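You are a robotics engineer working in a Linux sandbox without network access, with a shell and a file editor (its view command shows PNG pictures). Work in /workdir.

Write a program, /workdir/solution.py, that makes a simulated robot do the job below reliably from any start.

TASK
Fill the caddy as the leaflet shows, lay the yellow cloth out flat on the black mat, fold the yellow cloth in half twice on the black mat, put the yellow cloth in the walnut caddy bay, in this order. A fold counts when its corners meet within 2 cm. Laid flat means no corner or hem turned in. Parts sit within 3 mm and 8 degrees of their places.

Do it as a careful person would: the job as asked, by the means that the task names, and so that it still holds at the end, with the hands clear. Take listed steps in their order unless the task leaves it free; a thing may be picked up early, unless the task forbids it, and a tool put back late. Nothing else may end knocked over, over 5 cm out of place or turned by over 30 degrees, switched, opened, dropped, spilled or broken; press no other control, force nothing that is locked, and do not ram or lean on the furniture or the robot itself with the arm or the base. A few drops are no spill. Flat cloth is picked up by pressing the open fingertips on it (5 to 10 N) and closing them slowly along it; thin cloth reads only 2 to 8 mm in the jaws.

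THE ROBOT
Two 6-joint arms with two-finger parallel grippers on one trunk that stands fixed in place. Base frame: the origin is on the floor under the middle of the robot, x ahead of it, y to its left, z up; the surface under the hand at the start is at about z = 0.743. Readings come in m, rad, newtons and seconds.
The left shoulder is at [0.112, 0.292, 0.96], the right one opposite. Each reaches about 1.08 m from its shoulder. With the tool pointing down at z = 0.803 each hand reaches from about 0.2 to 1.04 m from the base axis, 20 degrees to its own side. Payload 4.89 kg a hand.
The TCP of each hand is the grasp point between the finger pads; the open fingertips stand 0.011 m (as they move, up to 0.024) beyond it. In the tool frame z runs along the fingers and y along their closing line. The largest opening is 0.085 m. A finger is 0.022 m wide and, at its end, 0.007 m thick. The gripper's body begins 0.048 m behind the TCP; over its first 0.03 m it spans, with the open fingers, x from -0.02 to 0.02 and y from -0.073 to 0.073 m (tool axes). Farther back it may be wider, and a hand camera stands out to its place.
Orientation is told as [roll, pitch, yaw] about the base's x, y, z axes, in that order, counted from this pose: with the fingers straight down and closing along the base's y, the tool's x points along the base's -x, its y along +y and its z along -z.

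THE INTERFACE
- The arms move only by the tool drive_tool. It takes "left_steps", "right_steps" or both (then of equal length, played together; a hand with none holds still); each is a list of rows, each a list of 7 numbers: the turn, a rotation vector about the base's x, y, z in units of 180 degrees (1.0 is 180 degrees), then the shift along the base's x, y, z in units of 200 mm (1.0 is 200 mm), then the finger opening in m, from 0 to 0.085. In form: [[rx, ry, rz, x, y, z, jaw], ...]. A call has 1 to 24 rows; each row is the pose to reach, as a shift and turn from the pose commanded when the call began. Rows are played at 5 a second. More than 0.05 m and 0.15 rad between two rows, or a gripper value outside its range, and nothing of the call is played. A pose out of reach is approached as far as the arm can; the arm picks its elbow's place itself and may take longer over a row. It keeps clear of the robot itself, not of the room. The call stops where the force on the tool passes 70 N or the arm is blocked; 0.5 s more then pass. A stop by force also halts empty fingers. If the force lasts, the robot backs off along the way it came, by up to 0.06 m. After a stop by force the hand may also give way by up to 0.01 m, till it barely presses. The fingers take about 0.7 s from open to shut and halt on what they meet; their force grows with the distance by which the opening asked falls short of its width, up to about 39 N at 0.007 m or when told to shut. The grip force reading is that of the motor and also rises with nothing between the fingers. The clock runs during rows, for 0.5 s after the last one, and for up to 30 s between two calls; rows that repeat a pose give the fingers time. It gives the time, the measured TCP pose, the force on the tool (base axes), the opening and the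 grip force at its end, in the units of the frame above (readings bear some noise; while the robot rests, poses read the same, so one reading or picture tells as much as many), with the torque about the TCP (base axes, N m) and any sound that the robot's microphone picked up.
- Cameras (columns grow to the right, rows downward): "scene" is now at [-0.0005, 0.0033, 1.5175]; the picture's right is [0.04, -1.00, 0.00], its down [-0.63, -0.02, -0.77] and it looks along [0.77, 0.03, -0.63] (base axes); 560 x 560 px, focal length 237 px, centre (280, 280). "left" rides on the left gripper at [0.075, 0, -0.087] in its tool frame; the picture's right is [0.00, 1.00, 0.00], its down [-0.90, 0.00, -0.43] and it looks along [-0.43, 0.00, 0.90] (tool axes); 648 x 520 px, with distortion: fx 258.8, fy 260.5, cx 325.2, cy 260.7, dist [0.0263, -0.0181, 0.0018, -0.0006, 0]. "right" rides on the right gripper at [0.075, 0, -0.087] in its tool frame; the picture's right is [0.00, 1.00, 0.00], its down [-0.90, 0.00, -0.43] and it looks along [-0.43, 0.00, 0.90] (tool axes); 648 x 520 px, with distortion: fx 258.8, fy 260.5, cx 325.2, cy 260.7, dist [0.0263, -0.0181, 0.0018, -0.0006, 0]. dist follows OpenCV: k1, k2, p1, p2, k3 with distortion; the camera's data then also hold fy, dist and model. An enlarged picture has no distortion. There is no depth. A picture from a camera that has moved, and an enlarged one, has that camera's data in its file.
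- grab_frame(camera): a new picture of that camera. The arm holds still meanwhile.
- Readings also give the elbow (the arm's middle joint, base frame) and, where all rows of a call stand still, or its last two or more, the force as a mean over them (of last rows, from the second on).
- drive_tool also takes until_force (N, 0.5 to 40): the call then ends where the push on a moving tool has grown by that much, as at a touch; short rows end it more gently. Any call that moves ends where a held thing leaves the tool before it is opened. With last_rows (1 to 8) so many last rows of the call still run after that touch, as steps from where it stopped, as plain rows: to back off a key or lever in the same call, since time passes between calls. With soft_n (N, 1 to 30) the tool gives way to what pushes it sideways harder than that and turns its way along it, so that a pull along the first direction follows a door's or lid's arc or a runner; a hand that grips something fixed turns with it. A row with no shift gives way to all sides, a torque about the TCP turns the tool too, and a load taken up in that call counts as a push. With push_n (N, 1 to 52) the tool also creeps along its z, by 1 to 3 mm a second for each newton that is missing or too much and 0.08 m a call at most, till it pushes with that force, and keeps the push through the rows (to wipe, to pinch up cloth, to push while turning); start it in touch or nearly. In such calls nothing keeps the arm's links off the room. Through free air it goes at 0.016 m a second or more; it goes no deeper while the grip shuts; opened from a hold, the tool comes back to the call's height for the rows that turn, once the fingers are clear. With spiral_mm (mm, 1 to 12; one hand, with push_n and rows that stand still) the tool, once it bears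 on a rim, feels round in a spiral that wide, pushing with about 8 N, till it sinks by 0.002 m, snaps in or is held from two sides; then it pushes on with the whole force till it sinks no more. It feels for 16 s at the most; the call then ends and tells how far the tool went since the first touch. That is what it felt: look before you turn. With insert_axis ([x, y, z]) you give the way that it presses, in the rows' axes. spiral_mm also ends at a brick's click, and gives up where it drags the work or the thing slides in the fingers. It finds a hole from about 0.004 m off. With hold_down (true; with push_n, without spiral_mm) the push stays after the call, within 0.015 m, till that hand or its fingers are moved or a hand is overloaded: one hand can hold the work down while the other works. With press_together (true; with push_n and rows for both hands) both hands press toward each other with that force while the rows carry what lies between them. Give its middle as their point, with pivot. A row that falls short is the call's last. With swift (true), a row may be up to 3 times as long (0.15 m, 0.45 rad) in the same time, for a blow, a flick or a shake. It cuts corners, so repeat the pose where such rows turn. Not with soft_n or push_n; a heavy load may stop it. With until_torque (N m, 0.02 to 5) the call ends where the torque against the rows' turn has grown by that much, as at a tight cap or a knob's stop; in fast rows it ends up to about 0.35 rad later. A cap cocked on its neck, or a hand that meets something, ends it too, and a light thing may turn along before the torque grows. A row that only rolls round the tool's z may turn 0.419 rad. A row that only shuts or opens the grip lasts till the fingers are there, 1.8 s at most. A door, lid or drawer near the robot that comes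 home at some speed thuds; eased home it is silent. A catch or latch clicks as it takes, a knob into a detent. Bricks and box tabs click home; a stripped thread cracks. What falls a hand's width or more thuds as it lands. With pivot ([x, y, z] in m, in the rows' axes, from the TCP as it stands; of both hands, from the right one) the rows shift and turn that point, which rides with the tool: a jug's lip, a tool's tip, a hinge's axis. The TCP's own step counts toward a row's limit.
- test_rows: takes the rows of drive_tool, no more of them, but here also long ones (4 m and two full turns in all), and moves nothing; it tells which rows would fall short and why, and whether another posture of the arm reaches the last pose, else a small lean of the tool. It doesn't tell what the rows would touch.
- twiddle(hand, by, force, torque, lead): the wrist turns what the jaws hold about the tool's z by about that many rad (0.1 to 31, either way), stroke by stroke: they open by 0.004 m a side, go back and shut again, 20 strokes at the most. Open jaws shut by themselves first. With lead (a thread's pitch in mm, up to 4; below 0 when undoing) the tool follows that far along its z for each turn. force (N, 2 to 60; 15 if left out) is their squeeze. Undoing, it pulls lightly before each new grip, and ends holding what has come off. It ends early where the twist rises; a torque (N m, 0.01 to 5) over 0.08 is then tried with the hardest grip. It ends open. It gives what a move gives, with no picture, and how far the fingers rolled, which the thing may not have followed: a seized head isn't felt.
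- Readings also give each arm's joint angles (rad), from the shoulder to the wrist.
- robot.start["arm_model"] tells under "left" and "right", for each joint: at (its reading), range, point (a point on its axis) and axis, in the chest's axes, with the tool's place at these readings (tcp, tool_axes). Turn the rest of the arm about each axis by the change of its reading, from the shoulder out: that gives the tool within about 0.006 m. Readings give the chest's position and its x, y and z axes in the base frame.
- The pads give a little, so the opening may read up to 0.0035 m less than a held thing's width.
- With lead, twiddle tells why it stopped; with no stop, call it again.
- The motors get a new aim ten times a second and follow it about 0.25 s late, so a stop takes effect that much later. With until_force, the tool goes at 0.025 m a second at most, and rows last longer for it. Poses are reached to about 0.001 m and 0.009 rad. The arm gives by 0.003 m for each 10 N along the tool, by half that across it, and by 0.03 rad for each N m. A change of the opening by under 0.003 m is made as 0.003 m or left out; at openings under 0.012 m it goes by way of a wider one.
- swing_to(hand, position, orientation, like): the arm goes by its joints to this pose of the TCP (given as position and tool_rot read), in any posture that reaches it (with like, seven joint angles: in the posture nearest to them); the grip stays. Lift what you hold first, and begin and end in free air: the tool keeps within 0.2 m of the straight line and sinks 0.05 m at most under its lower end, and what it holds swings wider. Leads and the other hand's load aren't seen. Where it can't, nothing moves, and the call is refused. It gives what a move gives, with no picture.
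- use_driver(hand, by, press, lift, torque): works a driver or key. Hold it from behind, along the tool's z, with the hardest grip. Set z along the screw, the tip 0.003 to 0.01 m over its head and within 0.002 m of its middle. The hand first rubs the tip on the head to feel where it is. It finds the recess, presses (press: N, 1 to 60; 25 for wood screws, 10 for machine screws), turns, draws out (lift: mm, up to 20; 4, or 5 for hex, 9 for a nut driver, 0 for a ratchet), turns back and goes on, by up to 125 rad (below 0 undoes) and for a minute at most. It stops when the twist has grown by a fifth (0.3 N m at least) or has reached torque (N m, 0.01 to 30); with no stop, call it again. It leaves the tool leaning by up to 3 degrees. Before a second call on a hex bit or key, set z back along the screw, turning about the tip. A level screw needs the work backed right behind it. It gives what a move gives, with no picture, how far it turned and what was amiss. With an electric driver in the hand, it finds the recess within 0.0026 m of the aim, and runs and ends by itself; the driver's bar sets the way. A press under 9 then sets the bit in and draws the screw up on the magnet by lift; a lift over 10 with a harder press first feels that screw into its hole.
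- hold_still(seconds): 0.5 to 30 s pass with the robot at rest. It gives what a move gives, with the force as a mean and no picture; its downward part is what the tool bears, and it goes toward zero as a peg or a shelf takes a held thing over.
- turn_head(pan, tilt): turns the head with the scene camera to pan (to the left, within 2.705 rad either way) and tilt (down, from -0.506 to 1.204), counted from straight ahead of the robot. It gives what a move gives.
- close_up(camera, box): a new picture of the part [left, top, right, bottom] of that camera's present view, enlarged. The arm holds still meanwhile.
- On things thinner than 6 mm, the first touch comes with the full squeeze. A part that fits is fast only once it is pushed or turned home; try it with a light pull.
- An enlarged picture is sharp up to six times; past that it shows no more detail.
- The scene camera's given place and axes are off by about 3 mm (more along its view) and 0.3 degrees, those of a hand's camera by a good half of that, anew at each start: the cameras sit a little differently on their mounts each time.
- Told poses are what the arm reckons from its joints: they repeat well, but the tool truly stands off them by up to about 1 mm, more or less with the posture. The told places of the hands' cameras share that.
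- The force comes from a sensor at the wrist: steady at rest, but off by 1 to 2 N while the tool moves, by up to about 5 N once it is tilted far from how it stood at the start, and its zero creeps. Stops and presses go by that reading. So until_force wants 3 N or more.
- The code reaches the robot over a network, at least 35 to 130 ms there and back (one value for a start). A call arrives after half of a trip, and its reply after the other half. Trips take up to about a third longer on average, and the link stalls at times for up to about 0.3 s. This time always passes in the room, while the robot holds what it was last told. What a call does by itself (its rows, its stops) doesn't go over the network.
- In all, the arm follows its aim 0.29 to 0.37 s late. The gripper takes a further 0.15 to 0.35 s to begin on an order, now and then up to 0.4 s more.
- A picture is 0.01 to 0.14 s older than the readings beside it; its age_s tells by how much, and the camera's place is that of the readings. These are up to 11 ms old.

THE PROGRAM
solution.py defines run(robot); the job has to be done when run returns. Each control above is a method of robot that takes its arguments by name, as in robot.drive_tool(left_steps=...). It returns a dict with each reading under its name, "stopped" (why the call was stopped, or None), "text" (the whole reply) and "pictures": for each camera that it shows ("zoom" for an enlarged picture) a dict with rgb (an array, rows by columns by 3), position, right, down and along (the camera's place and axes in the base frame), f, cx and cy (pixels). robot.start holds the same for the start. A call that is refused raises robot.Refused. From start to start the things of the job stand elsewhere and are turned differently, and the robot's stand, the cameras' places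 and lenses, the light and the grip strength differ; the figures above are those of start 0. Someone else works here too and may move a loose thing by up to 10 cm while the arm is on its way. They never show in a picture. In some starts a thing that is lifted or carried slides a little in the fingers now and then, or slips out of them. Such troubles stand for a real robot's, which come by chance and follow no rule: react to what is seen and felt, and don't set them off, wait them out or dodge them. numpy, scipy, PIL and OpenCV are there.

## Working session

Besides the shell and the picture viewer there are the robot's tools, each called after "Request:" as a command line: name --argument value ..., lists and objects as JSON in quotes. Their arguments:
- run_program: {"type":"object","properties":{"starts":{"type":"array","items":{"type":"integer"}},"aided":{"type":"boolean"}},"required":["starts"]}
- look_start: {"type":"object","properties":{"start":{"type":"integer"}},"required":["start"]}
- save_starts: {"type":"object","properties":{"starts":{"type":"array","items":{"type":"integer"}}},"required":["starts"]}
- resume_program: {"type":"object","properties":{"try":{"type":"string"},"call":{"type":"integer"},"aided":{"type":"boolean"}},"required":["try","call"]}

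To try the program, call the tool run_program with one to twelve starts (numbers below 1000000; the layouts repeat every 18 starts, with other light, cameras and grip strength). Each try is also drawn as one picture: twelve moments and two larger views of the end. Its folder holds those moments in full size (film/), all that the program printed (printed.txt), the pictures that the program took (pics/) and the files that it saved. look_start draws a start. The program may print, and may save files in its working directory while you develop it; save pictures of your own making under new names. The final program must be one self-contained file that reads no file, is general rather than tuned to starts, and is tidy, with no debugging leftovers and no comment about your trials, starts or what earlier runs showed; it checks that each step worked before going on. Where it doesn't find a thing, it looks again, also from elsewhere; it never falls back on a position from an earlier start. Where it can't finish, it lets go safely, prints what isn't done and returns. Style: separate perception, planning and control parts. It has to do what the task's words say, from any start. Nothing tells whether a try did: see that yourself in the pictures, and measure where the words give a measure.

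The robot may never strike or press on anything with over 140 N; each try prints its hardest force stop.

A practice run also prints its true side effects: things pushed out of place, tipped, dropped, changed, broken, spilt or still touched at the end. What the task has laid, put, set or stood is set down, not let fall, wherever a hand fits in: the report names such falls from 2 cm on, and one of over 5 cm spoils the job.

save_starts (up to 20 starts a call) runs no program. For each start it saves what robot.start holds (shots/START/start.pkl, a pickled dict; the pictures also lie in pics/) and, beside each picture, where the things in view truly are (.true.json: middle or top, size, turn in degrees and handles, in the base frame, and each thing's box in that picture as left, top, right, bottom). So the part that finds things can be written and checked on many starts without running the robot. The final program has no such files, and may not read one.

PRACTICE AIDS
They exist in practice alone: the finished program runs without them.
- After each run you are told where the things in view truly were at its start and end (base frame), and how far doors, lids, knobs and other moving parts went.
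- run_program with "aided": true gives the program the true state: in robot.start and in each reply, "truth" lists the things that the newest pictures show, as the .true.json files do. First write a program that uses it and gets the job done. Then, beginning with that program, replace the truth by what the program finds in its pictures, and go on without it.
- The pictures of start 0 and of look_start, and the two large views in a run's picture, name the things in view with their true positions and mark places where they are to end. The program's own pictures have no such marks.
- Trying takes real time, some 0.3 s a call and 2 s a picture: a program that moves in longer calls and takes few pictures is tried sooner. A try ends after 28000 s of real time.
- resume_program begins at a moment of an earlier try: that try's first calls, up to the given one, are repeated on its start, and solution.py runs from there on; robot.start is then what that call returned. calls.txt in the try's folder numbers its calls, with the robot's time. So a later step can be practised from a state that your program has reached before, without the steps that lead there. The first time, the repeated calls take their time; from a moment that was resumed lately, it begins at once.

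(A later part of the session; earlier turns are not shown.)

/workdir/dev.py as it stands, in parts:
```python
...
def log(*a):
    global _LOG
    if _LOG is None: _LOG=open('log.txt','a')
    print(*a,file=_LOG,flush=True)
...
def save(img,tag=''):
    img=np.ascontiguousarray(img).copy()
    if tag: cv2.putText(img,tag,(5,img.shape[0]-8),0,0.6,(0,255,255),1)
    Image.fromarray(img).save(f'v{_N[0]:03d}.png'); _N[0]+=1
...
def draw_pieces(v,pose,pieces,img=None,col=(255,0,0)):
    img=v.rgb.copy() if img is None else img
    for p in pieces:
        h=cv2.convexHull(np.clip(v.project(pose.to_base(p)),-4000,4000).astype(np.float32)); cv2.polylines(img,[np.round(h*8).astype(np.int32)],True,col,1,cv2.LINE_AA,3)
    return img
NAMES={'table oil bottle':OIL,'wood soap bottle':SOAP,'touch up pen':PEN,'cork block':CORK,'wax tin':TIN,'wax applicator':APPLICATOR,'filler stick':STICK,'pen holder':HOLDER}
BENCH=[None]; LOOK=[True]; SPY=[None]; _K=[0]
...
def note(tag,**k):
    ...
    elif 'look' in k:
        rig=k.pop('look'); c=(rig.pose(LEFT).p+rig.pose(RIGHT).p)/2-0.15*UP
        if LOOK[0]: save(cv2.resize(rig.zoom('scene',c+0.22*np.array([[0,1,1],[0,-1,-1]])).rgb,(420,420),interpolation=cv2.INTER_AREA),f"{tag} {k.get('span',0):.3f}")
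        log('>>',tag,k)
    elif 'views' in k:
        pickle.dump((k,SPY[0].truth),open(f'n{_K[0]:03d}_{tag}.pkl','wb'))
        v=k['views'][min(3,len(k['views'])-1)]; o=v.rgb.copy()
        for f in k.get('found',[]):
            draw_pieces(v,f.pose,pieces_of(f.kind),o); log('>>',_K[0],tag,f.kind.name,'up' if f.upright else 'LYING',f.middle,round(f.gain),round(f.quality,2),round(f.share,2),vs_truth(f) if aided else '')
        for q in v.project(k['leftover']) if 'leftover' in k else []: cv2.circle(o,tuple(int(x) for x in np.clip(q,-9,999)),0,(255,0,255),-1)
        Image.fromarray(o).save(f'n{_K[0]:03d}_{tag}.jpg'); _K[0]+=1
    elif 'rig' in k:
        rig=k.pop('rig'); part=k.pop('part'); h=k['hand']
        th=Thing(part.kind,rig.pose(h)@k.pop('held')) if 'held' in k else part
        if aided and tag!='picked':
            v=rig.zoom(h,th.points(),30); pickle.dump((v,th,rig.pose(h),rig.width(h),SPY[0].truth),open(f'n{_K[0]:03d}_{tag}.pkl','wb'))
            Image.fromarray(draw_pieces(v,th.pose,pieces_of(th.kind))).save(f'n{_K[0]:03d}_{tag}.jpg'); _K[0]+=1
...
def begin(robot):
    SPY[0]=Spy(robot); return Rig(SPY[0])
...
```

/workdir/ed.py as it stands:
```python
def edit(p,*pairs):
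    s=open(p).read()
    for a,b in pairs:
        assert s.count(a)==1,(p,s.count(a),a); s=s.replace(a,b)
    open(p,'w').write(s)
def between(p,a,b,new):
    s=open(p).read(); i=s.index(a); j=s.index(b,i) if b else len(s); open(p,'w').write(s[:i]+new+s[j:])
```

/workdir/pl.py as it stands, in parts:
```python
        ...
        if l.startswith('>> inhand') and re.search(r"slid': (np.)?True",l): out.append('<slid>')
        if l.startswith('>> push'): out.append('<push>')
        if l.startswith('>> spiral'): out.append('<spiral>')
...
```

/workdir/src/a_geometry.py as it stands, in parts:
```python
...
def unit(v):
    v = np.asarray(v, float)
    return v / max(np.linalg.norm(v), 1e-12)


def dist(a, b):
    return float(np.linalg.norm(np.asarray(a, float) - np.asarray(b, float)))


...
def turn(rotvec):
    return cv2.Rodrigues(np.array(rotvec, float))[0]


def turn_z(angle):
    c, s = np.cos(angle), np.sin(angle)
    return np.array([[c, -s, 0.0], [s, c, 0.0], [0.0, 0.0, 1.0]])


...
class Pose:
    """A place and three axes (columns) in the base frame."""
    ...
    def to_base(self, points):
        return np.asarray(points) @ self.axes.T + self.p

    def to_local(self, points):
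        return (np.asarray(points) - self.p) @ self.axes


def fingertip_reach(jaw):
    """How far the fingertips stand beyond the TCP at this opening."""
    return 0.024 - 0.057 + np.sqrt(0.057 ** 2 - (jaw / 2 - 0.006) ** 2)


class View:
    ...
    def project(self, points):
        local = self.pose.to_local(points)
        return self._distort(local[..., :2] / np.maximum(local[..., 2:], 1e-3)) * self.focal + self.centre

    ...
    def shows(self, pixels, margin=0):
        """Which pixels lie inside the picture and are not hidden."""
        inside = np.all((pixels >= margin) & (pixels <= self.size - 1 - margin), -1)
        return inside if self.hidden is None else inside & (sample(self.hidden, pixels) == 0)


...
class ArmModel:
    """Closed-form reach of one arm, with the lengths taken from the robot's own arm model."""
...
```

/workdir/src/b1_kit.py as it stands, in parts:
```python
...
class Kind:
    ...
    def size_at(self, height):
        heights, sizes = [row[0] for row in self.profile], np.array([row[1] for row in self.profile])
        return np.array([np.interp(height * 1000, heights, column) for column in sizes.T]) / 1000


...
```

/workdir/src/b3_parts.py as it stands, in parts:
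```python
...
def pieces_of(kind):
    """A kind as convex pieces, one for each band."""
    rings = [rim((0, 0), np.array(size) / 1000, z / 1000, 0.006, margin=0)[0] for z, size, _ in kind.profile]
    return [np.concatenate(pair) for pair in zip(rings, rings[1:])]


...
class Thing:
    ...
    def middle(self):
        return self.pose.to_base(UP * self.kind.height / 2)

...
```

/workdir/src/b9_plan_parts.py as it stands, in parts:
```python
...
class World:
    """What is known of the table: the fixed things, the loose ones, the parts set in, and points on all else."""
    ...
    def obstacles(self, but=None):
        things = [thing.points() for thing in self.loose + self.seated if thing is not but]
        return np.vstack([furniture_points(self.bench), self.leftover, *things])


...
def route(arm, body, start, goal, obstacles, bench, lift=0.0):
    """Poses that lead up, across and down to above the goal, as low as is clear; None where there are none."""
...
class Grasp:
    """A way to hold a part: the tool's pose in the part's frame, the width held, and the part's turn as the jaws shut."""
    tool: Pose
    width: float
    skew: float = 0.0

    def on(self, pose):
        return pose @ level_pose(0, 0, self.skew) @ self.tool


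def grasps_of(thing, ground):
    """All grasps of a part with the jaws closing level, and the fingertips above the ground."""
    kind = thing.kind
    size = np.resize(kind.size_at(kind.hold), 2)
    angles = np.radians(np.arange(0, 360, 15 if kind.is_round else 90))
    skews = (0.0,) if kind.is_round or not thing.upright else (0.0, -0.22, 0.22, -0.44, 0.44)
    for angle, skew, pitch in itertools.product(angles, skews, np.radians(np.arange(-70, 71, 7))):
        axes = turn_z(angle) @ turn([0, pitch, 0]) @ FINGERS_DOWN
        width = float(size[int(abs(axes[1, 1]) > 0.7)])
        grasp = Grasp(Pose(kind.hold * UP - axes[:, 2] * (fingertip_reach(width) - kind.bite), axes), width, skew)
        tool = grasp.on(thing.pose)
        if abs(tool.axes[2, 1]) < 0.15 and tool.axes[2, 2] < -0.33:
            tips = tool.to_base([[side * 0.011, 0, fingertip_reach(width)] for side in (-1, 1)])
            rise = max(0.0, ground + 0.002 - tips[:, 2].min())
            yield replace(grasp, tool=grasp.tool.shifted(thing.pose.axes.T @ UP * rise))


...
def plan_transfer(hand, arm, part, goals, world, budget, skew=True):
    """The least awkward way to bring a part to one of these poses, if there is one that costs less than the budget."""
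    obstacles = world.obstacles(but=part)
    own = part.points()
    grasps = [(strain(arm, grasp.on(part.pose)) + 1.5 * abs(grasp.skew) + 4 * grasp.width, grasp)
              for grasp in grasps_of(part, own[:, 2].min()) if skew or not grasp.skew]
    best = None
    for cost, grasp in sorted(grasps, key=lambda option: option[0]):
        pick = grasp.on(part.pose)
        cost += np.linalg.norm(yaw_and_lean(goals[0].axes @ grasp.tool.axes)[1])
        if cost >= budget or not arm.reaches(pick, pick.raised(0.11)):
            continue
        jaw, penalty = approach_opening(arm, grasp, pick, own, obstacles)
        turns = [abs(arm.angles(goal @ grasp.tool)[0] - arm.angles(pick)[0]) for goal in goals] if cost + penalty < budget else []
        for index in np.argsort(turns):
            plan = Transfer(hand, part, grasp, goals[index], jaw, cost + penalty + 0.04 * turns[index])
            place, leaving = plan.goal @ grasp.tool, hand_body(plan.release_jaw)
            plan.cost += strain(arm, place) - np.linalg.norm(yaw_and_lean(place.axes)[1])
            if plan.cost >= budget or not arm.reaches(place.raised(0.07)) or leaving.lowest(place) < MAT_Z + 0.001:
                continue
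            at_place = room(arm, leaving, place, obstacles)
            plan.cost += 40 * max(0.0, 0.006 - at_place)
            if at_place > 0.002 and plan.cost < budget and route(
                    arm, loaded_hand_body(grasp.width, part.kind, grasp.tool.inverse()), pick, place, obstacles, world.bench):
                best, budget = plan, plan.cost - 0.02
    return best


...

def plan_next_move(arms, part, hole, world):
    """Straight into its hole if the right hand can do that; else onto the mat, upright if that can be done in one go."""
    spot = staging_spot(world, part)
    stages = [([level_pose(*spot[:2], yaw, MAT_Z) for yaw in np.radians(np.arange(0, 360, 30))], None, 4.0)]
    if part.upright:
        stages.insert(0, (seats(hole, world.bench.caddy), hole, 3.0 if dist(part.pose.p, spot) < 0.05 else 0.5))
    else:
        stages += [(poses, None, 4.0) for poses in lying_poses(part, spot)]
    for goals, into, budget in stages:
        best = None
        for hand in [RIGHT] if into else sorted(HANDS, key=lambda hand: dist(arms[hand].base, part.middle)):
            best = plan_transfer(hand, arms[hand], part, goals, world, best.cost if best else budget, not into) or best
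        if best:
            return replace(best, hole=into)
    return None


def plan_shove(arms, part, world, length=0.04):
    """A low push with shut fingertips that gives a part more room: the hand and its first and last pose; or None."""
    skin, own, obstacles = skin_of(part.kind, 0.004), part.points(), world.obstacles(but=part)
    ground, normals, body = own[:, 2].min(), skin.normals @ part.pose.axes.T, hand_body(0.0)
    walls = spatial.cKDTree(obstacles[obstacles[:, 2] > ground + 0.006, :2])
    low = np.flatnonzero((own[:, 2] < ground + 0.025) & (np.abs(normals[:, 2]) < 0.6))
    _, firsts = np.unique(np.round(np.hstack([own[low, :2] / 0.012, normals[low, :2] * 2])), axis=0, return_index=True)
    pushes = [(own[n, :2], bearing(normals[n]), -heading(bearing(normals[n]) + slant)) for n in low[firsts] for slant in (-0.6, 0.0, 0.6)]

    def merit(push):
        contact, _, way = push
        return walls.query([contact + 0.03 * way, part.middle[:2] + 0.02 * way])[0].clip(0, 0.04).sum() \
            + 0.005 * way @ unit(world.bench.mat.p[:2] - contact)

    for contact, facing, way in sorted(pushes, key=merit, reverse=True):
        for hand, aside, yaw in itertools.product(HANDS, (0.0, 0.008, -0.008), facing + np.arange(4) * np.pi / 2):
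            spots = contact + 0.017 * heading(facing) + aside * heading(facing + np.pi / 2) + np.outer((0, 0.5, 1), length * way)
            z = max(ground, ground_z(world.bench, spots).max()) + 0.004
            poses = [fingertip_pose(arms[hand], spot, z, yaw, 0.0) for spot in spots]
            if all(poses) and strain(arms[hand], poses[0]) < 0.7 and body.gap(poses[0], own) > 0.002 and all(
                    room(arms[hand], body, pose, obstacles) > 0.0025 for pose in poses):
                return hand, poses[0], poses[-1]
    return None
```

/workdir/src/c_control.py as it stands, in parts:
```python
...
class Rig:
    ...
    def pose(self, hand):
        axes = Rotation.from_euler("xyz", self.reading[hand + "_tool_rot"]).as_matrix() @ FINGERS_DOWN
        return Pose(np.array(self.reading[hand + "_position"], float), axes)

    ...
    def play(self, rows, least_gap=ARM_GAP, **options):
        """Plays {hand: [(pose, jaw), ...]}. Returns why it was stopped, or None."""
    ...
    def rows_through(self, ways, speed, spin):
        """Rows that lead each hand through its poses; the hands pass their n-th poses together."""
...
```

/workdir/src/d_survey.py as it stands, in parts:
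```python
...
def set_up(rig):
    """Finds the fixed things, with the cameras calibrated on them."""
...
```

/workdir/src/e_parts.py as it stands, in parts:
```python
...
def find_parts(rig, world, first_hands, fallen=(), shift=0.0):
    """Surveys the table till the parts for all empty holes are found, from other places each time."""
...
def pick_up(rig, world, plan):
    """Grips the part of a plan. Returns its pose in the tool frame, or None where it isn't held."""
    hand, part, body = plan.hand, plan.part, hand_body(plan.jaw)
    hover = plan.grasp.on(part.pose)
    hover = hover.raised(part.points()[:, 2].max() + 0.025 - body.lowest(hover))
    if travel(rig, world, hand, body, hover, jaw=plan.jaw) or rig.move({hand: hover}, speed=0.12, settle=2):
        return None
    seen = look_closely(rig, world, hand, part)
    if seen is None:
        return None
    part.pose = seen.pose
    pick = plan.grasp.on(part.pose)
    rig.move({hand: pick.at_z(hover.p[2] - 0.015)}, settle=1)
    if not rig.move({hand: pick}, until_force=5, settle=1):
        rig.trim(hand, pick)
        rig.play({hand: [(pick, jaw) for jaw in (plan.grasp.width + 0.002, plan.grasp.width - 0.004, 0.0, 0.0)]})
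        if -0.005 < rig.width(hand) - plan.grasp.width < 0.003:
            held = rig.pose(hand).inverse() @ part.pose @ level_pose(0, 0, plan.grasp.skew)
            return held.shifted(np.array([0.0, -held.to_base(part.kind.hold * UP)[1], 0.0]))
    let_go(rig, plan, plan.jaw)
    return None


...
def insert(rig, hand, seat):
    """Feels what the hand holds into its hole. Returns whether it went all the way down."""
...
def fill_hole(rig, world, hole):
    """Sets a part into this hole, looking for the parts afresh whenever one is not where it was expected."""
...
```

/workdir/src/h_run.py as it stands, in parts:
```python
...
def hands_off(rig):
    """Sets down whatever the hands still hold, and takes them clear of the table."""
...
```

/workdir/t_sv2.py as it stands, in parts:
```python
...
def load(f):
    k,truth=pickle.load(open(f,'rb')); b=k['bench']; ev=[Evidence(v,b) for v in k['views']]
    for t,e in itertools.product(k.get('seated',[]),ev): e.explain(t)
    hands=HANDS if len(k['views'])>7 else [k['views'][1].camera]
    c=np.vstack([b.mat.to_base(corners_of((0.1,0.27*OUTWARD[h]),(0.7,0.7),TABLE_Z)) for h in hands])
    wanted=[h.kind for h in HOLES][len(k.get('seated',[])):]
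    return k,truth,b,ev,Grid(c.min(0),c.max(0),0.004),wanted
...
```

```bash
cd /workdir && python - <<'E'
from ed import *
edit('src/b9_plan_parts.py',
('''    for angle, skew, pitch in itertools.product(angles, skews, np.radians(np.arange(-70, 71, 7))):
        axes = turn_z(angle) @ turn([0, pitch, 0]) @ FINGERS_DOWN
        width = float(size[int(abs(axes[1, 1]) > 0.7)])
        grasp = Grasp(Pose(kind.hold * UP - axes[:, 2] * (fingertip_reach(width) - kind.bite), axes), width, skew)
''','''    holds = [kind.hold] + [share * kind.height for share in (0.5, 0.22) if not thing.upright and kind.height > 0.051]
    for hold, angle, skew, pitch in itertools.product(holds, angles, skews, np.radians(np.arange(-70, 71, 7))):
        axes = turn_z(angle) @ turn([0, pitch, 0]) @ FINGERS_DOWN
        width = float(np.resize(kind.size_at(hold), 2)[int(abs(axes[1, 1]) > 0.7)])
        grasp = Grasp(Pose(hold * UP - axes[:, 2] * (fingertip_reach(width) - kind.bite), axes), width, skew, hold)
'''),
("    size = np.resize(kind.size_at(kind.hold), 2)\n    angles","    angles"),
('''the tool's pose in the part's frame, the width held, and the part's turn as the jaws shut."""
    tool: Pose
    width: float
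    skew: float = 0.0
''','''the tool's pose in the part's frame, the width held, the part's turn as the jaws shut,
    and how far from its foot it is held."""
    tool: Pose
    width: float
    skew: float
    hold: float
'''),
("1.5 * abs(grasp.skew) + 4 * grasp.width, grasp)","1.5 * abs(grasp.skew) + 4 * grasp.width + 10 * abs(grasp.hold - part.kind.hold), grasp)"),
("itertools.product(HANDS, (0.0, 0.008, -0.008)","itertools.product(nearest_first(arms, part.middle), (0.0, 0.008, -0.008)"),
("            if all(poses) and strain","            if z < part.middle[2] + 0.002 and all(poses) and strain"),
("sorted(HANDS, key=lambda hand: dist(arms[hand].base, part.middle))","nearest_first(arms, part.middle)"),
("def plan_next_move",'''def nearest_first(arms, point):
    return sorted(HANDS, key=lambda hand: dist(arms[hand].base, point))


def plan_next_move'''))
edit('src/e_parts.py',("held.to_base(part.kind.hold * UP)","held.to_base(plan.grasp.hold * UP)"))
E
python t_x.py 2>&1 | head -14
cat > solution.py <<'E'
import sys; sys.path.insert(0,'/workdir')
import dev
from dev import *
def run(robot):
    g=begin(robot); rng=np.random.default_rng(int(os.getcwd().split('start')[-1]))
    w=World(set_up(g)); BENCH[0]=w.bench; due=[None]; travel0=dev.travel
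    def travel(rig,world,hand,body,goal,but=None,**o):
        way=but is not None and due[0] and (hand==RIGHT or due[0]==LEFT) and route(rig.arm[hand],body,rig.aim[hand],goal,world.obstacles(but),world.bench)
        if not way: return travel0(rig,world,hand,body,goal,but,**o)
        due[0]=None; rows=rig.rows_through({hand:way},0.18,0.65)[hand]; n=max(1,int(rng.uniform(0.3,0.9)*len(rows))-2); j=rig.width(hand)+0.014
        rig.play({hand:[(p,0.0) for p in rows[:n]]+[(p,j) for p in (rows+rows[-1:]*3)[n:n+3]]})
        log('>> drop',hand,n,len(rows)); return 'dropped'
    dev.travel=travel
    find_parts(g,w,[LEFT])
    for hole in HOLES:
        due[0]=LEFT if rng.random()<0.3 else RIGHT
        try: fill_hole(g,w,hole)
        except Unfinished as e: print(e); log('>> FAIL',e); w.empty_holes.remove(hole)
    hands_off(g)
E
sed -i "s/        if l.startswith('>> push')/        if l.startswith('>> drop'): out.append('<DROP>')\n        if l.startswith('>> FAIL'): out.append('<FAIL>')\n        if l.startswith('>> shove'): out.append('<noshove>' if 'None' in l else '<shove>')\n&/" pl.py
sed -i "s/'up' if f.upright else 'LYING'/'TUMBLED' if f.tumbled else 'up' if f.upright else 'LYING'/" dev.py
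```

```text
[ 0.6394 -0.1127  0.7671] [ 0.2533 -0.875   0.4126] [-0.0163  0.1423  0.7671]
0.5308330059051514 ('left', np.float64(1.5756416775249218), array([0., 0., 1.]), array([-1.3   , -0.0649,  0.1564]), array([-0.5236,  0.8464, -0.4887]))
0.08530259132385254 ('right', array([-0.0307,  0.0258, -0.0193]), array([0.018 , 0.0357, 0.    ]))
pen left 1.8s None 1.0s ('right', array([ 61., -13.,  -3.]), array([-33., -23.,   0.]))
pen far 2.4s None 0.6s ('right', array([ -9., -61.,  -3.]), array([-23.,  33.,   0.]))
pen corner 1.7s None 0.5s ('right', array([-61., -13.,  -3.]), array([ 33., -22.,   0.]))
filler stick left 1.9s None 0.2s ('right', array([-43., -13.,  -2.]), array([ 33., -22.,   0.]))
filler stick far 2.1s None 0.4s ('right', array([ -9., -43.,  -2.]), array([-23.,  33.,   0.]))
filler stick corner 1.7s None 0.4s ('right', array([-43., -13.,  -2.]), array([ 33., -22.,   0.]))
oil bottle left 1.9s None 0.2s ('right', array([-61., -12., -13.]), array([ 33., -22.,   0.]))
oil bottle far 2.7s None 0.2s ('right', array([-15., -61., -13.]), array([-23.,  33.,   0.]))
oil bottle corner 1.9s None 0.2s ('right', array([-61., -15., -13.]), array([ 33., -22.,   0.]))
soap bottle left 1.8s None 0.2s ('right', array([-57.,  -8., -10.]), array([ 33., -22.,   0.]))
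soap bottle far 2.5s None 0.2s ('right', array([ -8., -57., -10.]), array([-23.,  33.,   0.]))
```

Request:
run_program --starts '[20,26,27,22]' --aided true

```text
start 20: the program ran to its end; ended at 1622 s after 829 calls; force stops 0; side effects: none; picture: runs/070_start20/film.png
truly, at the start (base frame, m): table oil bottle middle [0.676, 0.273, 0.784], turned 155.0 degrees; wood soap bottle middle [0.822, 0.381, 0.78], turned -14.0 degrees; touch up pen middle [0.861, 0.437, 0.792], turned -92.0 degrees; cork block middle [0.758, 0.248, 0.763], turned -162.0 degrees; wax tin middle [0.691, 0.51, 0.758], turned -178.0 degrees; wax applicator middle [0.926, 0.227, 0.765], turned 72.0 degrees; filler stick middle [0.941, 0.3, 0.766], turned -3.0 degrees; filler stick middle [0.666, 0.214, 0.766], turned 40.0 degrees; filler stick middle [0.682, 0.325, 0.766], turned 131.0 degrees; yellow cloth middle [0.586, 0.376, 0.764], its own corners [[0.539, 0.382, 0.741], [0.599, 0.285, 0.741], [0.562, 0.324, 0.795], [0.564, 0.504, 0.741]], 22% lying open; black mat top [0.712, 0.015, 0.743], turned -90.0 degrees; walnut caddy bay top [0.651, -0.305, 0.746], turned -90.0 degrees; pen holder middle [0.795, 0.44, 0.752], turned -92.0 degrees; walnut caddy middle [0.707, -0.305, 0.757], turned -90.0 degrees
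truly, at the end (base frame, m): table oil bottle middle [0.836, -0.229, 0.802], turned 156.0 degrees; wood soap bottle middle [0.837, -0.285, 0.798], turned -21.0 degrees; touch up pen middle [0.842, -0.333, 0.802], turned -47.0 degrees; cork block middle [0.842, -0.382, 0.781], turned 90.0 degrees; wax tin middle [0.785, -0.229, 0.776], turned -176.0 degrees; wax applicator middle [0.785, -0.286, 0.783], turned 76.0 degrees; filler stick middle [0.781, -0.395, 0.784], turned 0.0 degrees; filler stick middle [0.782, -0.329, 0.784], turned 0.0 degrees; filler stick middle [0.781, -0.363, 0.784], turned 90.0 degrees; yellow cloth middle [0.586, 0.376, 0.764], its own corners [[0.539, 0.382, 0.741], [0.599, 0.285, 0.741], [0.562, 0.324, 0.795], [0.564, 0.504, 0.741]], 22% lying open; black mat top [0.712, 0.015, 0.743], turned -90.0 degrees; walnut caddy bay top [0.651, -0.305, 0.746], turned -90.0 degrees; pen holder middle [0.795, 0.44, 0.752], turned -92.0 degrees

start 26: the program ran to its end; ended at 2251 s after 1127 calls; force stops 0; side effects: none; picture: runs/070_start26/film.png
truly, at the start (base frame, m): table oil bottle middle [0.582, 0.193, 0.784], turned -130.0 degrees; wood soap bottle middle [0.822, 0.211, 0.78], turned -160.0 degrees; touch up pen middle [0.672, 0.354, 0.792], turned -78.0 degrees; cork block middle [0.798, 0.331, 0.763], turned -123.0 degrees; wax tin middle [0.746, 0.197, 0.758], turned -132.0 degrees; wax applicator middle [0.789, 0.426, 0.765], turned -138.0 degrees; filler stick middle [0.712, 0.256, 0.766], turned -99.0 degrees; filler stick middle [0.671, 0.19, 0.766], turned 4.0 degrees; filler stick middle [0.579, 0.269, 0.766], turned 42.0 degrees; yellow cloth middle [0.397, 0.36, 0.76], its own corners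 [[0.347, 0.349, 0.741], [0.418, 0.287, 0.741], [0.34, 0.303, 0.752], [0.419, 0.488, 0.741]], 24% lying open; black mat top [0.512, -0.035, 0.743], turned -90.0 degrees; walnut caddy bay top [0.451, -0.355, 0.746], turned -90.0 degrees; pen holder middle [0.607, 0.341, 0.752], turned -78.0 degrees; leaflet middle [0.828, -0.119, 0.873], turned -97.0 degrees; walnut caddy middle [0.507, -0.355, 0.757], turned -90.0 degrees
truly, at the end (base frame, m): table oil bottle middle [0.635, -0.279, 0.802], turned -74.0 degrees; wood soap bottle middle [0.637, -0.335, 0.798], turned -106.0 degrees; touch up pen middle [0.641, -0.384, 0.802], turned -83.0 degrees; cork block middle [0.641, -0.431, 0.781], turned -90.0 degrees; wax tin middle [0.585, -0.278, 0.776], turned -133.0 degrees; wax applicator middle [0.585, -0.336, 0.783], turned -144.0 degrees; filler stick middle [0.455, -0.404, 0.772], turned -84.0 degrees; filler stick middle [0.581, -0.379, 0.784], turned 0.0 degrees; filler stick middle [0.58, -0.413, 0.784], turned 0.0 degrees; yellow cloth middle [0.397, 0.36, 0.76], its own corners [[0.347, 0.349, 0.741], [0.418, 0.287, 0.741], [0.34, 0.303, 0.752], [0.419, 0.488, 0.741]], 24% lying open; black mat top [0.512, -0.035, 0.743], turned -90.0 degrees; walnut caddy bay top [0.451, -0.355, 0.746], turned -90.0 degrees; walnut caddy middle [0.507, -0.355, 0.757], turned -90.0 degrees; pen holder middle [0.607, 0.341, 0.752], turned -78.0 degrees
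the filler stick could not be set into its hole

start 27: the program ran to its end; ended at 3666 s after 1673 calls; force stops 0; side effects: none; picture: runs/070_start27/film.png
truly, at the start (base frame, m): table oil bottle middle [0.969, 0.293, 0.784], turned 84.0 degrees; wood soap bottle middle [0.787, 0.509, 0.78], turned 154.0 degrees; touch up pen middle [1.017, 0.445, 0.792], turned -85.0 degrees; cork block middle [1.065, 0.285, 0.763], turned 70.0 degrees; wax tin middle [0.834, 0.245, 0.758], turned -10.0 degrees; wax applicator middle [0.86, 0.351, 0.765], turned 169.0 degrees; filler stick middle [0.916, 0.251, 0.766], turned -59.0 degrees; filler stick middle [0.902, 0.287, 0.766], turned -119.0 degrees; filler stick middle [0.772, 0.278, 0.766], turned -164.0 degrees; yellow cloth middle [0.683, 0.343, 0.76], its own corners [[0.629, 0.346, 0.741], [0.673, 0.242, 0.741], [0.626, 0.295, 0.759], [0.711, 0.46, 0.741]], 22% lying open; black mat top [0.812, 0.015, 0.743], turned -90.0 degrees; walnut caddy bay top [0.751, -0.305, 0.746], turned -90.0 degrees; walnut caddy middle [0.807, -0.305, 0.757], turned -90.0 degrees
truly, at the end (base frame, m): table oil bottle middle [0.935, -0.23, 0.802], turned 94.0 degrees; wood soap bottle middle [0.937, -0.286, 0.798], turned -167.0 degrees; touch up pen middle [0.941, -0.334, 0.802], turned -128.0 degrees; cork block middle [0.735, -0.368, 0.757], turned 86.0 degrees; wax tin middle [0.885, -0.229, 0.776], turned -16.0 degrees; wax applicator middle [0.885, -0.286, 0.783], turned 173.0 degrees; filler stick middle [0.881, -0.33, 0.784], turned -90.0 degrees; filler stick middle [0.817, -0.182, 0.746], turned -94.0 degrees; filler stick middle [0.882, -0.363, 0.784], turned 180.0 degrees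; yellow cloth middle [0.683, 0.343, 0.76], its own corners [[0.629, 0.346, 0.741], [0.673, 0.242, 0.741], [0.626, 0.295, 0.759], [0.711, 0.46, 0.741]], 22% lying open; black mat top [0.812, 0.015, 0.743], turned -90.0 degrees; walnut caddy bay top [0.751, -0.307, 0.746], turned -90.0 degrees
the cork block could not be set into its hole
the filler stick could not be set into its hole

start 22: the program ran to its end; ended at 3415 s after 1528 calls; force stops 0; side effects: none; picture: runs/070_start22/film.png
truly, at the start (base frame, m): table oil bottle middle [0.905, 0.586, 0.784], turned 81.0 degrees; wood soap bottle middle [0.968, 0.547, 0.78], turned -161.0 degrees; touch up pen middle [0.9, 0.453, 0.792], turned -95.0 degrees; cork block middle [0.781, 0.546, 0.763], turned -55.0 degrees; wax tin middle [0.874, 0.313, 0.758], turned -114.0 degrees; wax applicator middle [1.094, 0.405, 0.765], turned 1.0 degrees; filler stick middle [0.773, 0.304, 0.766], turned 63.0 degrees; filler stick middle [0.783, 0.27, 0.766], turned 39.0 degrees; filler stick middle [0.959, 0.347, 0.766], turned 80.0 degrees; yellow cloth middle [0.699, 0.384, 0.762], its own corners [[0.639, 0.388, 0.741], [0.692, 0.307, 0.74], [0.654, 0.358, 0.781], [0.712, 0.508, 0.741]], 22% lying open; black mat top [0.762, 0.065, 0.743], turned -90.0 degrees; walnut caddy bay top [0.701, -0.255, 0.746], turned -90.0 degrees; pen holder middle [0.834, 0.458, 0.752], turned -95.0 degrees; walnut caddy middle [0.757, -0.255, 0.757], turned -90.0 degrees
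truly, at the end (base frame, m): table oil bottle middle [0.909, -0.191, 0.802], turned 114.0 degrees; wood soap bottle middle [0.919, -0.246, 0.798], turned -21.0 degrees; touch up pen middle [0.701, -0.362, 0.753], turned -135.0 degrees; cork block middle [0.807, -0.34, 0.757], turned -100.0 degrees; wax tin middle [0.861, -0.198, 0.776], turned -118.0 degrees; wax applicator middle [0.868, -0.254, 0.783], turned -35.0 degrees; filler stick middle [0.875, -0.331, 0.784], turned 8.0 degrees; filler stick middle [0.871, -0.297, 0.784], turned 8.0 degrees; filler stick middle [0.88, -0.364, 0.784], turned -82.0 degrees; yellow cloth middle [0.699, 0.384, 0.762], its own corners [[0.639, 0.388, 0.741], [0.692, 0.307, 0.74], [0.654, 0.358, 0.781], [0.712, 0.508, 0.741]], 22% lying open; black mat top [0.762, 0.065, 0.743], turned -90.0 degrees; walnut caddy bay top [0.739, -0.293, 0.746], turned -82.0 degrees
the cork block could not be set into its hole
the pen could not be set into its hole
```

```bash
cd /workdir && python pl.py 070 | sed 's/<LEFT@[0-9]* r[0-9/]*>/<LEFT>/g'
```

```text
070_start20 [S0@35:10] oil:rh<DROP>[S3@72:10] oil:rh soap:l<DROP>[S9@129:9]<shove> soap:NONE[S10@160:9]<shove> soap:NONE[S11@191:9] soap:l(1.27) soap:l(1.78) soap:rh<shove> cork:NONE[S21@276:8] cork:l(1.92)<slid> cork:rh<DROP>[S28@337:8] cork:l(2.71) cork:rh<push> pen:l<DROP>[S37@415:7] pen:r(1.72) pen:rh applicator:l applicator:rh<DROP>[S49@508:6] applicator:rh<push> wax:l wax:rh<DROP>[S58@591:5] wax:rh filler:rh<DROP>[S64@653:4] filler:rh<push> filler:l<DROP>[S70@711:3] filler:l filler:rh filler:l(1.72) filler:rh<DROP>[S82@807:2] filler:rh
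070_start22 [S0@35:10] oil:l oil:rh<DROP>[S6@92:10] oil:r(2.53) oil:rh soap:l<DROP>[S15@171:9] soap:l(1.93) soap:l(1.79)<slid> soap:rh cork:l cork:rh<DROP>[S31@288:8]<shove> cork:NONE[S32@319:8]<shove> cork:NONE[S33@350:8]<shove> cork:NONE[S34@381:8]<shove> cork:NONE[S35@412:8]<shove> cork:NONE[S36@443:8]<shove> cork:NONE[S37@474:8]<shove> cork:NONE[S38@505:8]<shove> cork:NONE[S39@536:8]<noshove> cork:NONE[S40@562:8]<noshove> cork:NONE[S41@588:8]<noshove> cork:NONE[S42@614:8]<noshove> cork:NONE[S43@640:8]<FAIL> pen:l<slid> pen:rh<DROP>[S50@703:7]<shove> pen:NONE[S51@733:7]<shove> pen:NONE[S52@763:7]<shove> pen:NONE[S53@793:7]<shove> pen:NONE[S54@823:7]<shove> pen:NONE[S55@853:7]<shove> pen:NONE[S56@883:7]<shove> pen:NONE[S57@913:7]<shove> pen:NONE[S58@943:7]<shove> pen:NONE[S59@973:7]<shove> pen:NONE[S60@1003:7]<shove> pen:NONE[S61@1033:7]<noshove> pen:r(2.46)[S63@1067:7]<FAIL> applicator:l(1.34)<DROP>[S66@1107:6] applicator:l applicator:rh<nocaddy> applicator:rh wax:l wax:rh<DROP>[S82@1230:5] wax:l wax:rh filler:l filler:rh<DROP>[S94@1329:4] filler:l filler:rh<push> filler:l<DROP>[S103@1405:3] filler:l(1.74) filler:rh filler:l(2.34)<slid> filler:rh<DROP>[S116@1505:2] filler:rh
070_start26 [S0@35:10] oil:rh<DROP>[S3@75:10] oil:l(1.78) oil:rh soap:l<DROP>[S12@152:9] soap:r(2.24)<LEFT>[S15@191:9] soap:l(2.27)<LEFT><LEFT>[S18@232:9] soap:l(1.76) soap:rh cork:l cork:rh<DROP>[S30@332:8] cork:rh pen:l pen:rh<DROP>[S39@408:7] pen:rh applicator:l applicator:rh<DROP>[S48@489:6] applicator:rh wax:l wax:rh<DROP>[S57@567:5] wax:rh filler:rh<DROP>[S63@624:4] filler:rh<push> filler:rh<DROP>[S69@686:3] filler:rh filler:l filler:rh<DROP>[S78@764:2] filler:l(1.69)[S80@794:2] filler:l(1.69)[S82@824:2] filler:l(1.69)[S84@854:2] filler:l(1.69)[S86@884:2] filler:l(1.69)[S88@914:2] filler:l(1.69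)[S90@944:2]<shove> filler:NONE[S91@977:2] filler:l(1.69)[S93@1007:2] filler:l(1.69)[S95@1037:2] filler:l(1.69)[S97@1067:2] filler:l(1.69)[S99@1097:2] filler:l(1.69)[S101@1127:2]<FAIL>
070_start27 [S0@35:10] oil:l oil:rh<DROP>[S6@95:10] oil:r(1.83) oil:rh soap:l<DROP>[S15@169:9] soap:l soap:rh cork:l(1.2) cork:rh<DROP>[S27@261:8]<shove> cork:NONE[S28@292:8]<shove> cork:NONE[S29@323:8]<shove> cork:NONE[S30@354:8] cork:r(2.79)[S32@388:8]<shove> cork:NONE[S33@419:8]<shove> cork:NONE[S34@450:8]<shove> cork:NONE[S35@481:8]<shove> cork:NONE[S36@512:8]<shove> cork:NONE[S37@543:8]<shove> cork:NONE[S38@574:8]<shove> cork:NONE[S39@605:8]<shove> cork:NONE[S40@636:8]<FAIL> pen:l<DROP>[S43@676:7]<shove> pen:NONE[S44@707:7] pen:l(2.01) pen:l(1.74)<slid> pen:rh applicator:l<DROP>[S57@805:6] applicator:rh wax:l<LEFT>[S63@861:5] wax:l wax:rh<DROP>[S69@920:5] wax:rh filler:l filler:rh<DROP>[S78@1002:4] filler:l filler:rh filler:l filler:rh<DROP>[S90@1100:3]<shove> filler:NONE[S91@1131:3]<shove> filler:NONE[S92@1162:3] filler:r(1.72)<LEFT>[S95@1199:3] filler:r(1.9) filler:rh<push><shove> filler:NONE[S102@1270:2]<shove> filler:NONE[S103@1301:2]<shove> filler:NONE[S104@1332:2]<shove> filler:NONE[S105@1363:2]<shove> filler:NONE[S106@1394:2]<shove> filler:NONE[S107@1425:2]<shove> filler:NONE[S108@1456:2]<shove> filler:NONE[S109@1487:2]<shove> filler:NONE[S110@1518:2]<shove> filler:NONE[S111@1549:2]<shove> filler:NONE[S112@1580:2]<shove> filler:NONE[S113@1611:2]<shove> filler:NONE[S114@1642:2]<shove> filler:NONE[S115@1673:2]<FAIL>
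```

```bash
cd /workdir && cat > t_sv3.py <<'E'
"""worlds from saved surveys"""
from dev import *
import dev
KINDS={k.name:k for k in (OIL,SOAP,PEN,CORK,TIN,APPLICATOR,STICK,HOLDER)}
def world_of(run,n):
    k,truth=pickle.load(open(f'runs/{run}/n{n:03d}_survey.pkl','rb')); w=World(k['bench']); w.loose=k['found']; w.seated=k['seated']; w.leftover=k['leftover']
    for t in w.loose+w.seated: t.kind=KINDS[t.kind.name]
    st=pickle.load(open(f'shots/{int(run.split("start")[1])%18}/start.pkl','rb')); arms={h:ArmModel(st['arm_model'][h],np.array(st['chest position'])) for h in HANDS}
    return w,arms,k,truth
def crop(k,w,part,size=130):
    best=None
    for v in k['views'][1:]:
        c=v.project(part.middle)
        if v.camera!='scene' and v.shows(c[None],40)[0]:
            s=unit(v.pose.p-part.middle)[2]
            if best is None or s>best[0]: best=(s,v,c)
    _,v,c=best; im=v.rgb.copy()
    for q in v.project(w.leftover): cv2.circle(im,tuple(int(x) for x in np.clip(q,-9,999)),0,(255,0,255),-1)
    draw_pieces(v,part.pose,pieces_of(part.kind),im)
    return cv2.resize(cv2.getRectSubPix(im,(size,size),tuple(map(float,c))),(300,300))
CASES=[('070_start20',9,SOAP),('070_start20',20,CORK),('070_start22',31,CORK),('070_start22',50,PEN),('070_start26',78,STICK),('070_start27',27,CORK),('070_start27',43,PEN),('070_start27',90,STICK),('070_start27',102,STICK)]
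CASES[1]=('070_start20',11,CORK)
if __name__=='__main__':
    ims=[]
    for run,n,kind in CASES:
        w,arms,k,truth=world_of(run,n)
        part=min([t for t in w.loose if t.kind is kind],key=lambda t:t.middle[1])
        tr=min([t for t in truth if NAMES.get(t['name']) is kind],key=lambda t:dist(t['centre'],part.middle),default=None)
        print(run,n,kind.name,'T' if part.tumbled else '',part.middle,'axis',part.pose.axes[:,2].round(2),'caddy',w.bench.caddy.to_local(part.middle)[:2],'err',tr and ((tr['centre']-part.middle)*1000).round(1),tr and tr.get('tilt'),'leftover near',(np.linalg.norm(w.leftover-part.middle,axis=1)<0.07).sum())
        ims.append(crop(k,w,part))
    ims.append(ims[0]*0)
    Image.fromarray(np.vstack([np.hstack(ims[:5]),np.hstack(ims[5:])])).save('pics/m.png')
E
python t_sv3.py; grep -A8 "^>> plan.*1.69" runs/070_start26/log.txt | sed -n 1,9p | cut -c1-250
```

```text
070_start20 9 soap bottle  [0.8979 0.241  0.754 ] axis [0.15 0.99 0.  ] caddy [0.1913 0.5463] err [-0.9 -0.   0. ] 90 leftover near 0
070_start20 11 cork block  [0.74  0.304 0.751] axis [-0.41  0.91  0.  ] caddy [0.0334 0.6093] err [-1.  0.  0.] 90 leftover near 0
070_start22 31 cork block  [ 0.7689 -0.3309  0.757 ] axis [-1.   -0.02 -0.  ] caddy [ 0.0121 -0.0753] err [0.1 0.9 0. ] 90 leftover near 4
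070_start22 50 pen T [ 0.7002 -0.3619  0.7532] axis [ 0.7  -0.72  0.01] caddy [-0.0565 -0.1064] err [ 0.8 -0.1 -0.2] 89 leftover near 80
070_start26 78 filler stick  [ 0.2735 -0.0179  0.7465] axis [-0.01  1.    0.  ] caddy [-0.2328  0.3376] err [ 181.5 -386.1   25.5] 0 leftover near 1
>> plan {'name': 'filler stick', 'plan': ('left', False, np.float64(1.69), 0.029)}
#765 drive_tool real 8.5 t=1469.4 {} | left n=16 [0.2725, -0.0004, 0.803] [-0.002, -0.59, -1.562] w=0.0293 g=0.0 F=[0.9, -0.7, -0.5]
#766 drive_tool real 0.7 t=1470.7 {} | left n=3 [0.2729, -0.0005, 0.803] [-0.002, -0.592, -1.56] w=0.0293 g=0.1 F=[0.6, -1.0, -0.6]
#767 close_up real 1.0 t=None {'camera': 'left', 'box': [246, 180, 401, 304]}
>> 79 close filler stick LYING [ 0.2735 -0.0179  0.7465] 260 1.99 0.0 true-est [ 181.5 -386.1   25.5] tilt 0 yaw -84.0 (est 90)
#768 drive_tool real 2.4 t=1475.1 {} | left n=16 [0.4795, 0.4994, 1.0599] [-0.003, 0.002, 0.002] w=0.0293 g=0.1 F=[0.9, -0.4, -0.5]
#769 close_up real 0.7 t=None {'camera': 'scene', 'box': [104, 159, 322, 377]}
#770 close_up real 0.7 t=None {'camera': 'scene', 'box': [271, 162, 498, 389]}
#771 drive_tool real 2.4 t=1479.5 {} | left n=14 [0.4511, 0.3441, 1.0702] [0.004, 0.002, -1.569] w=0.0851 g=0.0 F=[0.6, 0.5, -0.3]Traceback (most recent call last):
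  File "/workdir/t_sv3.py", line 30, in <module>
    ims.append(crop(k,w,part))
               ~~~~^^^^^^^^^^
  File "/workdir/t_sv3.py", line 17, in crop
    _,v,c=best; im=v.rgb.copy()
    ^^^^^
TypeError: cannot unpack non-iterable NoneType object
```

View /workdir/pics/m.png

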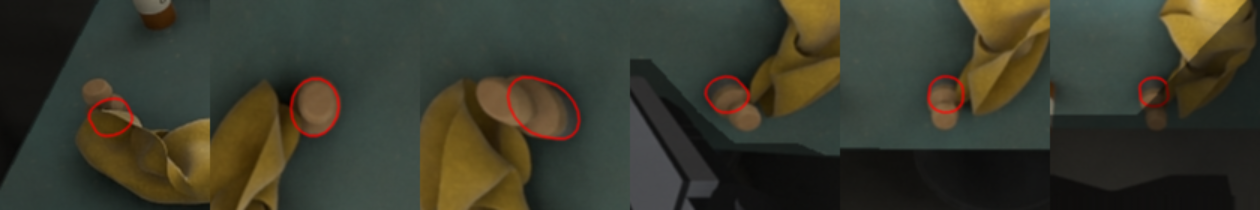

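```bash
cd /workdir && sed -i "s/if v.camera!='scene' and v.shows(c\[None\],40)\[0\]:/if v.camera!='scene' and v.shows(c[None],3)[0]:/; s/    _,v,c=best; im/    _,v,c=best or (0,k['views'][0],k['views'][0].project(part.middle)); im/" t_sv3.py && python t_sv3.py | tail -4
```

```text
070_start27 27 cork block  [ 0.7209 -0.3706  0.757 ] axis [-1.   -0.02 -0.  ] caddy [-0.0863 -0.0647] err [-0.9  0.6  0. ] 90 leftover near 0
070_start27 43 pen  [0.9592 0.2827 0.7465] axis [-0.1  -0.99  0.  ] caddy [0.152  0.5886] err [-1.2  0.3  0.5] 89 leftover near 1
070_start27 90 filler stick T [ 0.7552 -0.334   0.7665] axis [-0.06 -0.72  0.69] caddy [-0.0523 -0.0261] err [-1.2 -0.   1.5] 48 leftover near 215
070_start27 102 filler stick  [ 0.8178 -0.1815  0.7465] axis [-0.98  0.18  0.  ] caddy [0.0118 0.1258] err [-0.8 -0.5 -0.5] 90 leftover near 4
```

View /workdir/pics/m.png

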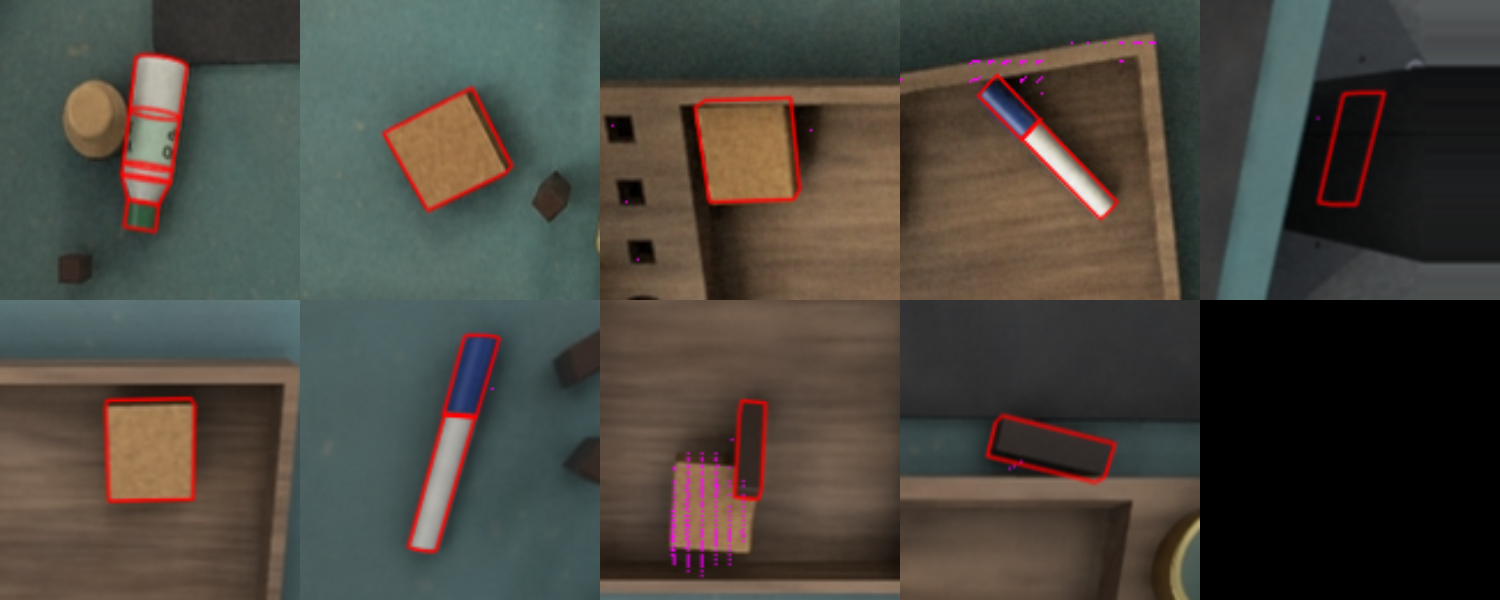

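```bash
cd /workdir && cat > t_x.py <<'E'
import re,numpy as np
for run,kind,lo,hi in (('070_start27','filler',102,106),('070_start27','cork',27,34),('070_start22','cork',31,36),('070_start20','soap',9,11)):
    L=open(f'runs/{run}/log.txt').read().split('\n'); on=False; print(run,kind)
    for i,l in enumerate(L):
        m=re.match(r'>> (\d+) (survey|close) '+kind+r'\D*(\[.*?\]).*yaw (\S+)',l)
        if m:
            on=lo<=int(m[1])<=hi
            if on and (kind!='filler' or float(m[3][1:-1].split()[1])<0): print('  ',m[1],m[2],m[3],m[4])
        if on and l.startswith('>> shove'):
            print('      ',re.sub(r'array|[()]| +(?= )','',l[17:110]),[ (re.search(r'F=(\[.*?\])',x)[1],'STOP' in x) for x in L[i+1:i+6] if 'until_force' in x])
E
python t_x.py
```

```text
070_start27 filler
   102 survey [ 0.8178 -0.1815  0.7465] -94.0
        'right', [ 0.8625, -0.1768, 0.747 ], [-0.0283, 0.0283, 0. ]} [('[0.0, 0.1, 0.6]', False), ('[0.6, -0.1, 0.2]', False)]
   103 survey [ 0.8177 -0.1815  0.7465] -94.0
        'right', [ 0.8624, -0.1769, 0.747 ], [-0.0282, 0.0283, 0. ]} [('[0.1, 0.3, 0.4]', False), ('[0.7, -0.1, -0.1]', False)]
   104 survey [ 0.8178 -0.1817  0.7465] -94.0
        'right', [ 0.8624, -0.1768, 0.747 ], [-0.0284, 0.0281, 0. ]} [('[0.3, -0.3, 0.0]', False), ('[0.5, -0.3, -0.2]', False)]
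   105 survey [ 0.8176 -0.1814  0.7465] -94.0
        'right', [ 0.8623, -0.1769, 0.747 ], [-0.0281, 0.0284, 0. ]} [('[0.3, -0.1, 0.0]', False), ('[0.5, -0.5, -0.8]', False)]
   106 survey [ 0.8177 -0.1817  0.7465] -94.0
        'right', [ 0.8624, -0.1771, 0.747 ], [-0.0282, 0.0284, 0. ]} [('[0.4, -0.5, 0.3]', False), ('[0.6, -0.1, -0.3]', False)]
070_start27 cork
   27 survey [ 0.7209 -0.3706  0.757 ] 91.0
        'right', [ 0.6806, -0.3522, 0.75 ], [0.0326, 0.0232, 0. ]} [('[0.6, 0.3, -0.5]', False), ('[0.2, 0.1, -1.3]', False)]
   28 survey [ 0.7336 -0.371   0.757 ] 73.0
        'right', [ 0.7785, -0.3602, 0.75 ], [-0.0253, 0.031 , 0. ]} [('[0.7, 0.4, -1.0]', False), ('[0.9, 0.2, -1.5]', False)]
   29 survey [ 0.7253 -0.3696  0.757 ] 87.0
        'right', [ 0.6863, -0.3518, 0.75 ], [0.0343, 0.0205, 0. ]} [('[0.2, 0.6, -0.9]', False), ('[0.1, 0.7, -0.9]', False)]
   30 survey [ 0.7424 -0.3716  0.757 ] 65.0
   31 close [ 0.7432 -0.3721  0.757 ] 65.0
   32 survey [ 0.7427 -0.3734  0.757 ] 66.0
        'right', [ 0.7886, -0.3683, 0.75 ], [-0.0211, 0.034 , 0. ]} [('[0.4, 0.8, -0.2]', False), ('[0.4, 0.2, -0.6]', False)]
   33 survey [ 0.7348 -0.3709  0.757 ] 79.0
        'right', [ 0.6983, -0.3484, 0.75 ], [0.0366, 0.0162, 0. ]} [('[-0.1, 0.7, 0.3]', False), ('[-0.4, 0.2, -0.3]', False)]
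   34 survey [ 0.752  -0.3745  0.757 ] 57.0
        'left', [ 0.7081, -0.3963, 0.7562], [0.0013, 0.0383, 0.0004]} [('[-1.1, -0.4, -0.1]', False), ('[-1.0, -1.1, -0.5]', False)]
070_start22 cork
   31 survey [ 0.7689 -0.3309  0.757 ] -88.0
        'right', [ 0.7285, -0.3163, 0.75 ], [0.0325, 0.0233, 0. ]} [('[0.1, -0.5, 0.0]', False), ('[-2.4, 0.0, -0.1]', False)]
   32 survey [ 0.7863 -0.3192  0.757 ] -115.0
        'left', [ 0.7848, -0.272 , 0.7543], [-0.0335, -0.0207, -0.0001]} [('[-0.2, -0.7, 0.0]', False), ('[0.4, 0.3, 0.3]', False)]
   33 survey [ 0.7843 -0.3251  0.757 ] -107.0
        'right', [ 0.7767, -0.2787, 0.75 ], [-0.0314, -0.0248, 0. ]} [('[0.2, -0.3, 0.3]', False), ('[0.1, 2.1, -0.7]', False)]
   34 survey [ 0.7771 -0.3334  0.757 ] -74.0
        'right', [ 0.7324, -0.3216, 0.75 ], [0.0259, 0.0304, 0. ]} [('[0.7, -0.5, 0.3]', False), ('[0.1, -0.2, -0.1]', False)]
   35 survey [ 0.7863 -0.3313  0.757 ] -88.0
        'right', [ 0.7832, -0.2894, 0.75 ], [-0.0217, -0.0336, 0. ]} [('[0.1, -0.2, -0.3]', False), ('[0.5, 2.2, -1.1]', False)]
   36 survey [ 0.7758 -0.3522  0.757 ] -75.0
        'right', [ 0.7301, -0.3363, 0.75 ], [0.026 , 0.0304, 0. ]} [('[0.3, -0.5, 0.3]', False), ('[0.4, -0.5, -0.3]', False)]
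070_start20 soap
   9 survey [0.8979 0.241  0.754 ] 171.0
        'left', [0.9198, 0.1911, 0.747 ], [-0.0396, 0.006 , 0. ]} [('[0.1, 0.2, 0.1]', False), ('[0.5, -0.1, 0.0]', False)]
   10 survey [0.8883 0.2458 0.754 ] 140.0
        'left', [0.8944, 0.2052, 0.744 ], [-0.0398, 0.0042, 0. ]} [('[-0.2, -0.5, 0.9]', False), ('[0.5, 0.2, 0.0]', False)]
   11 survey [0.8817 0.2502 0.754 ] 115.0
```

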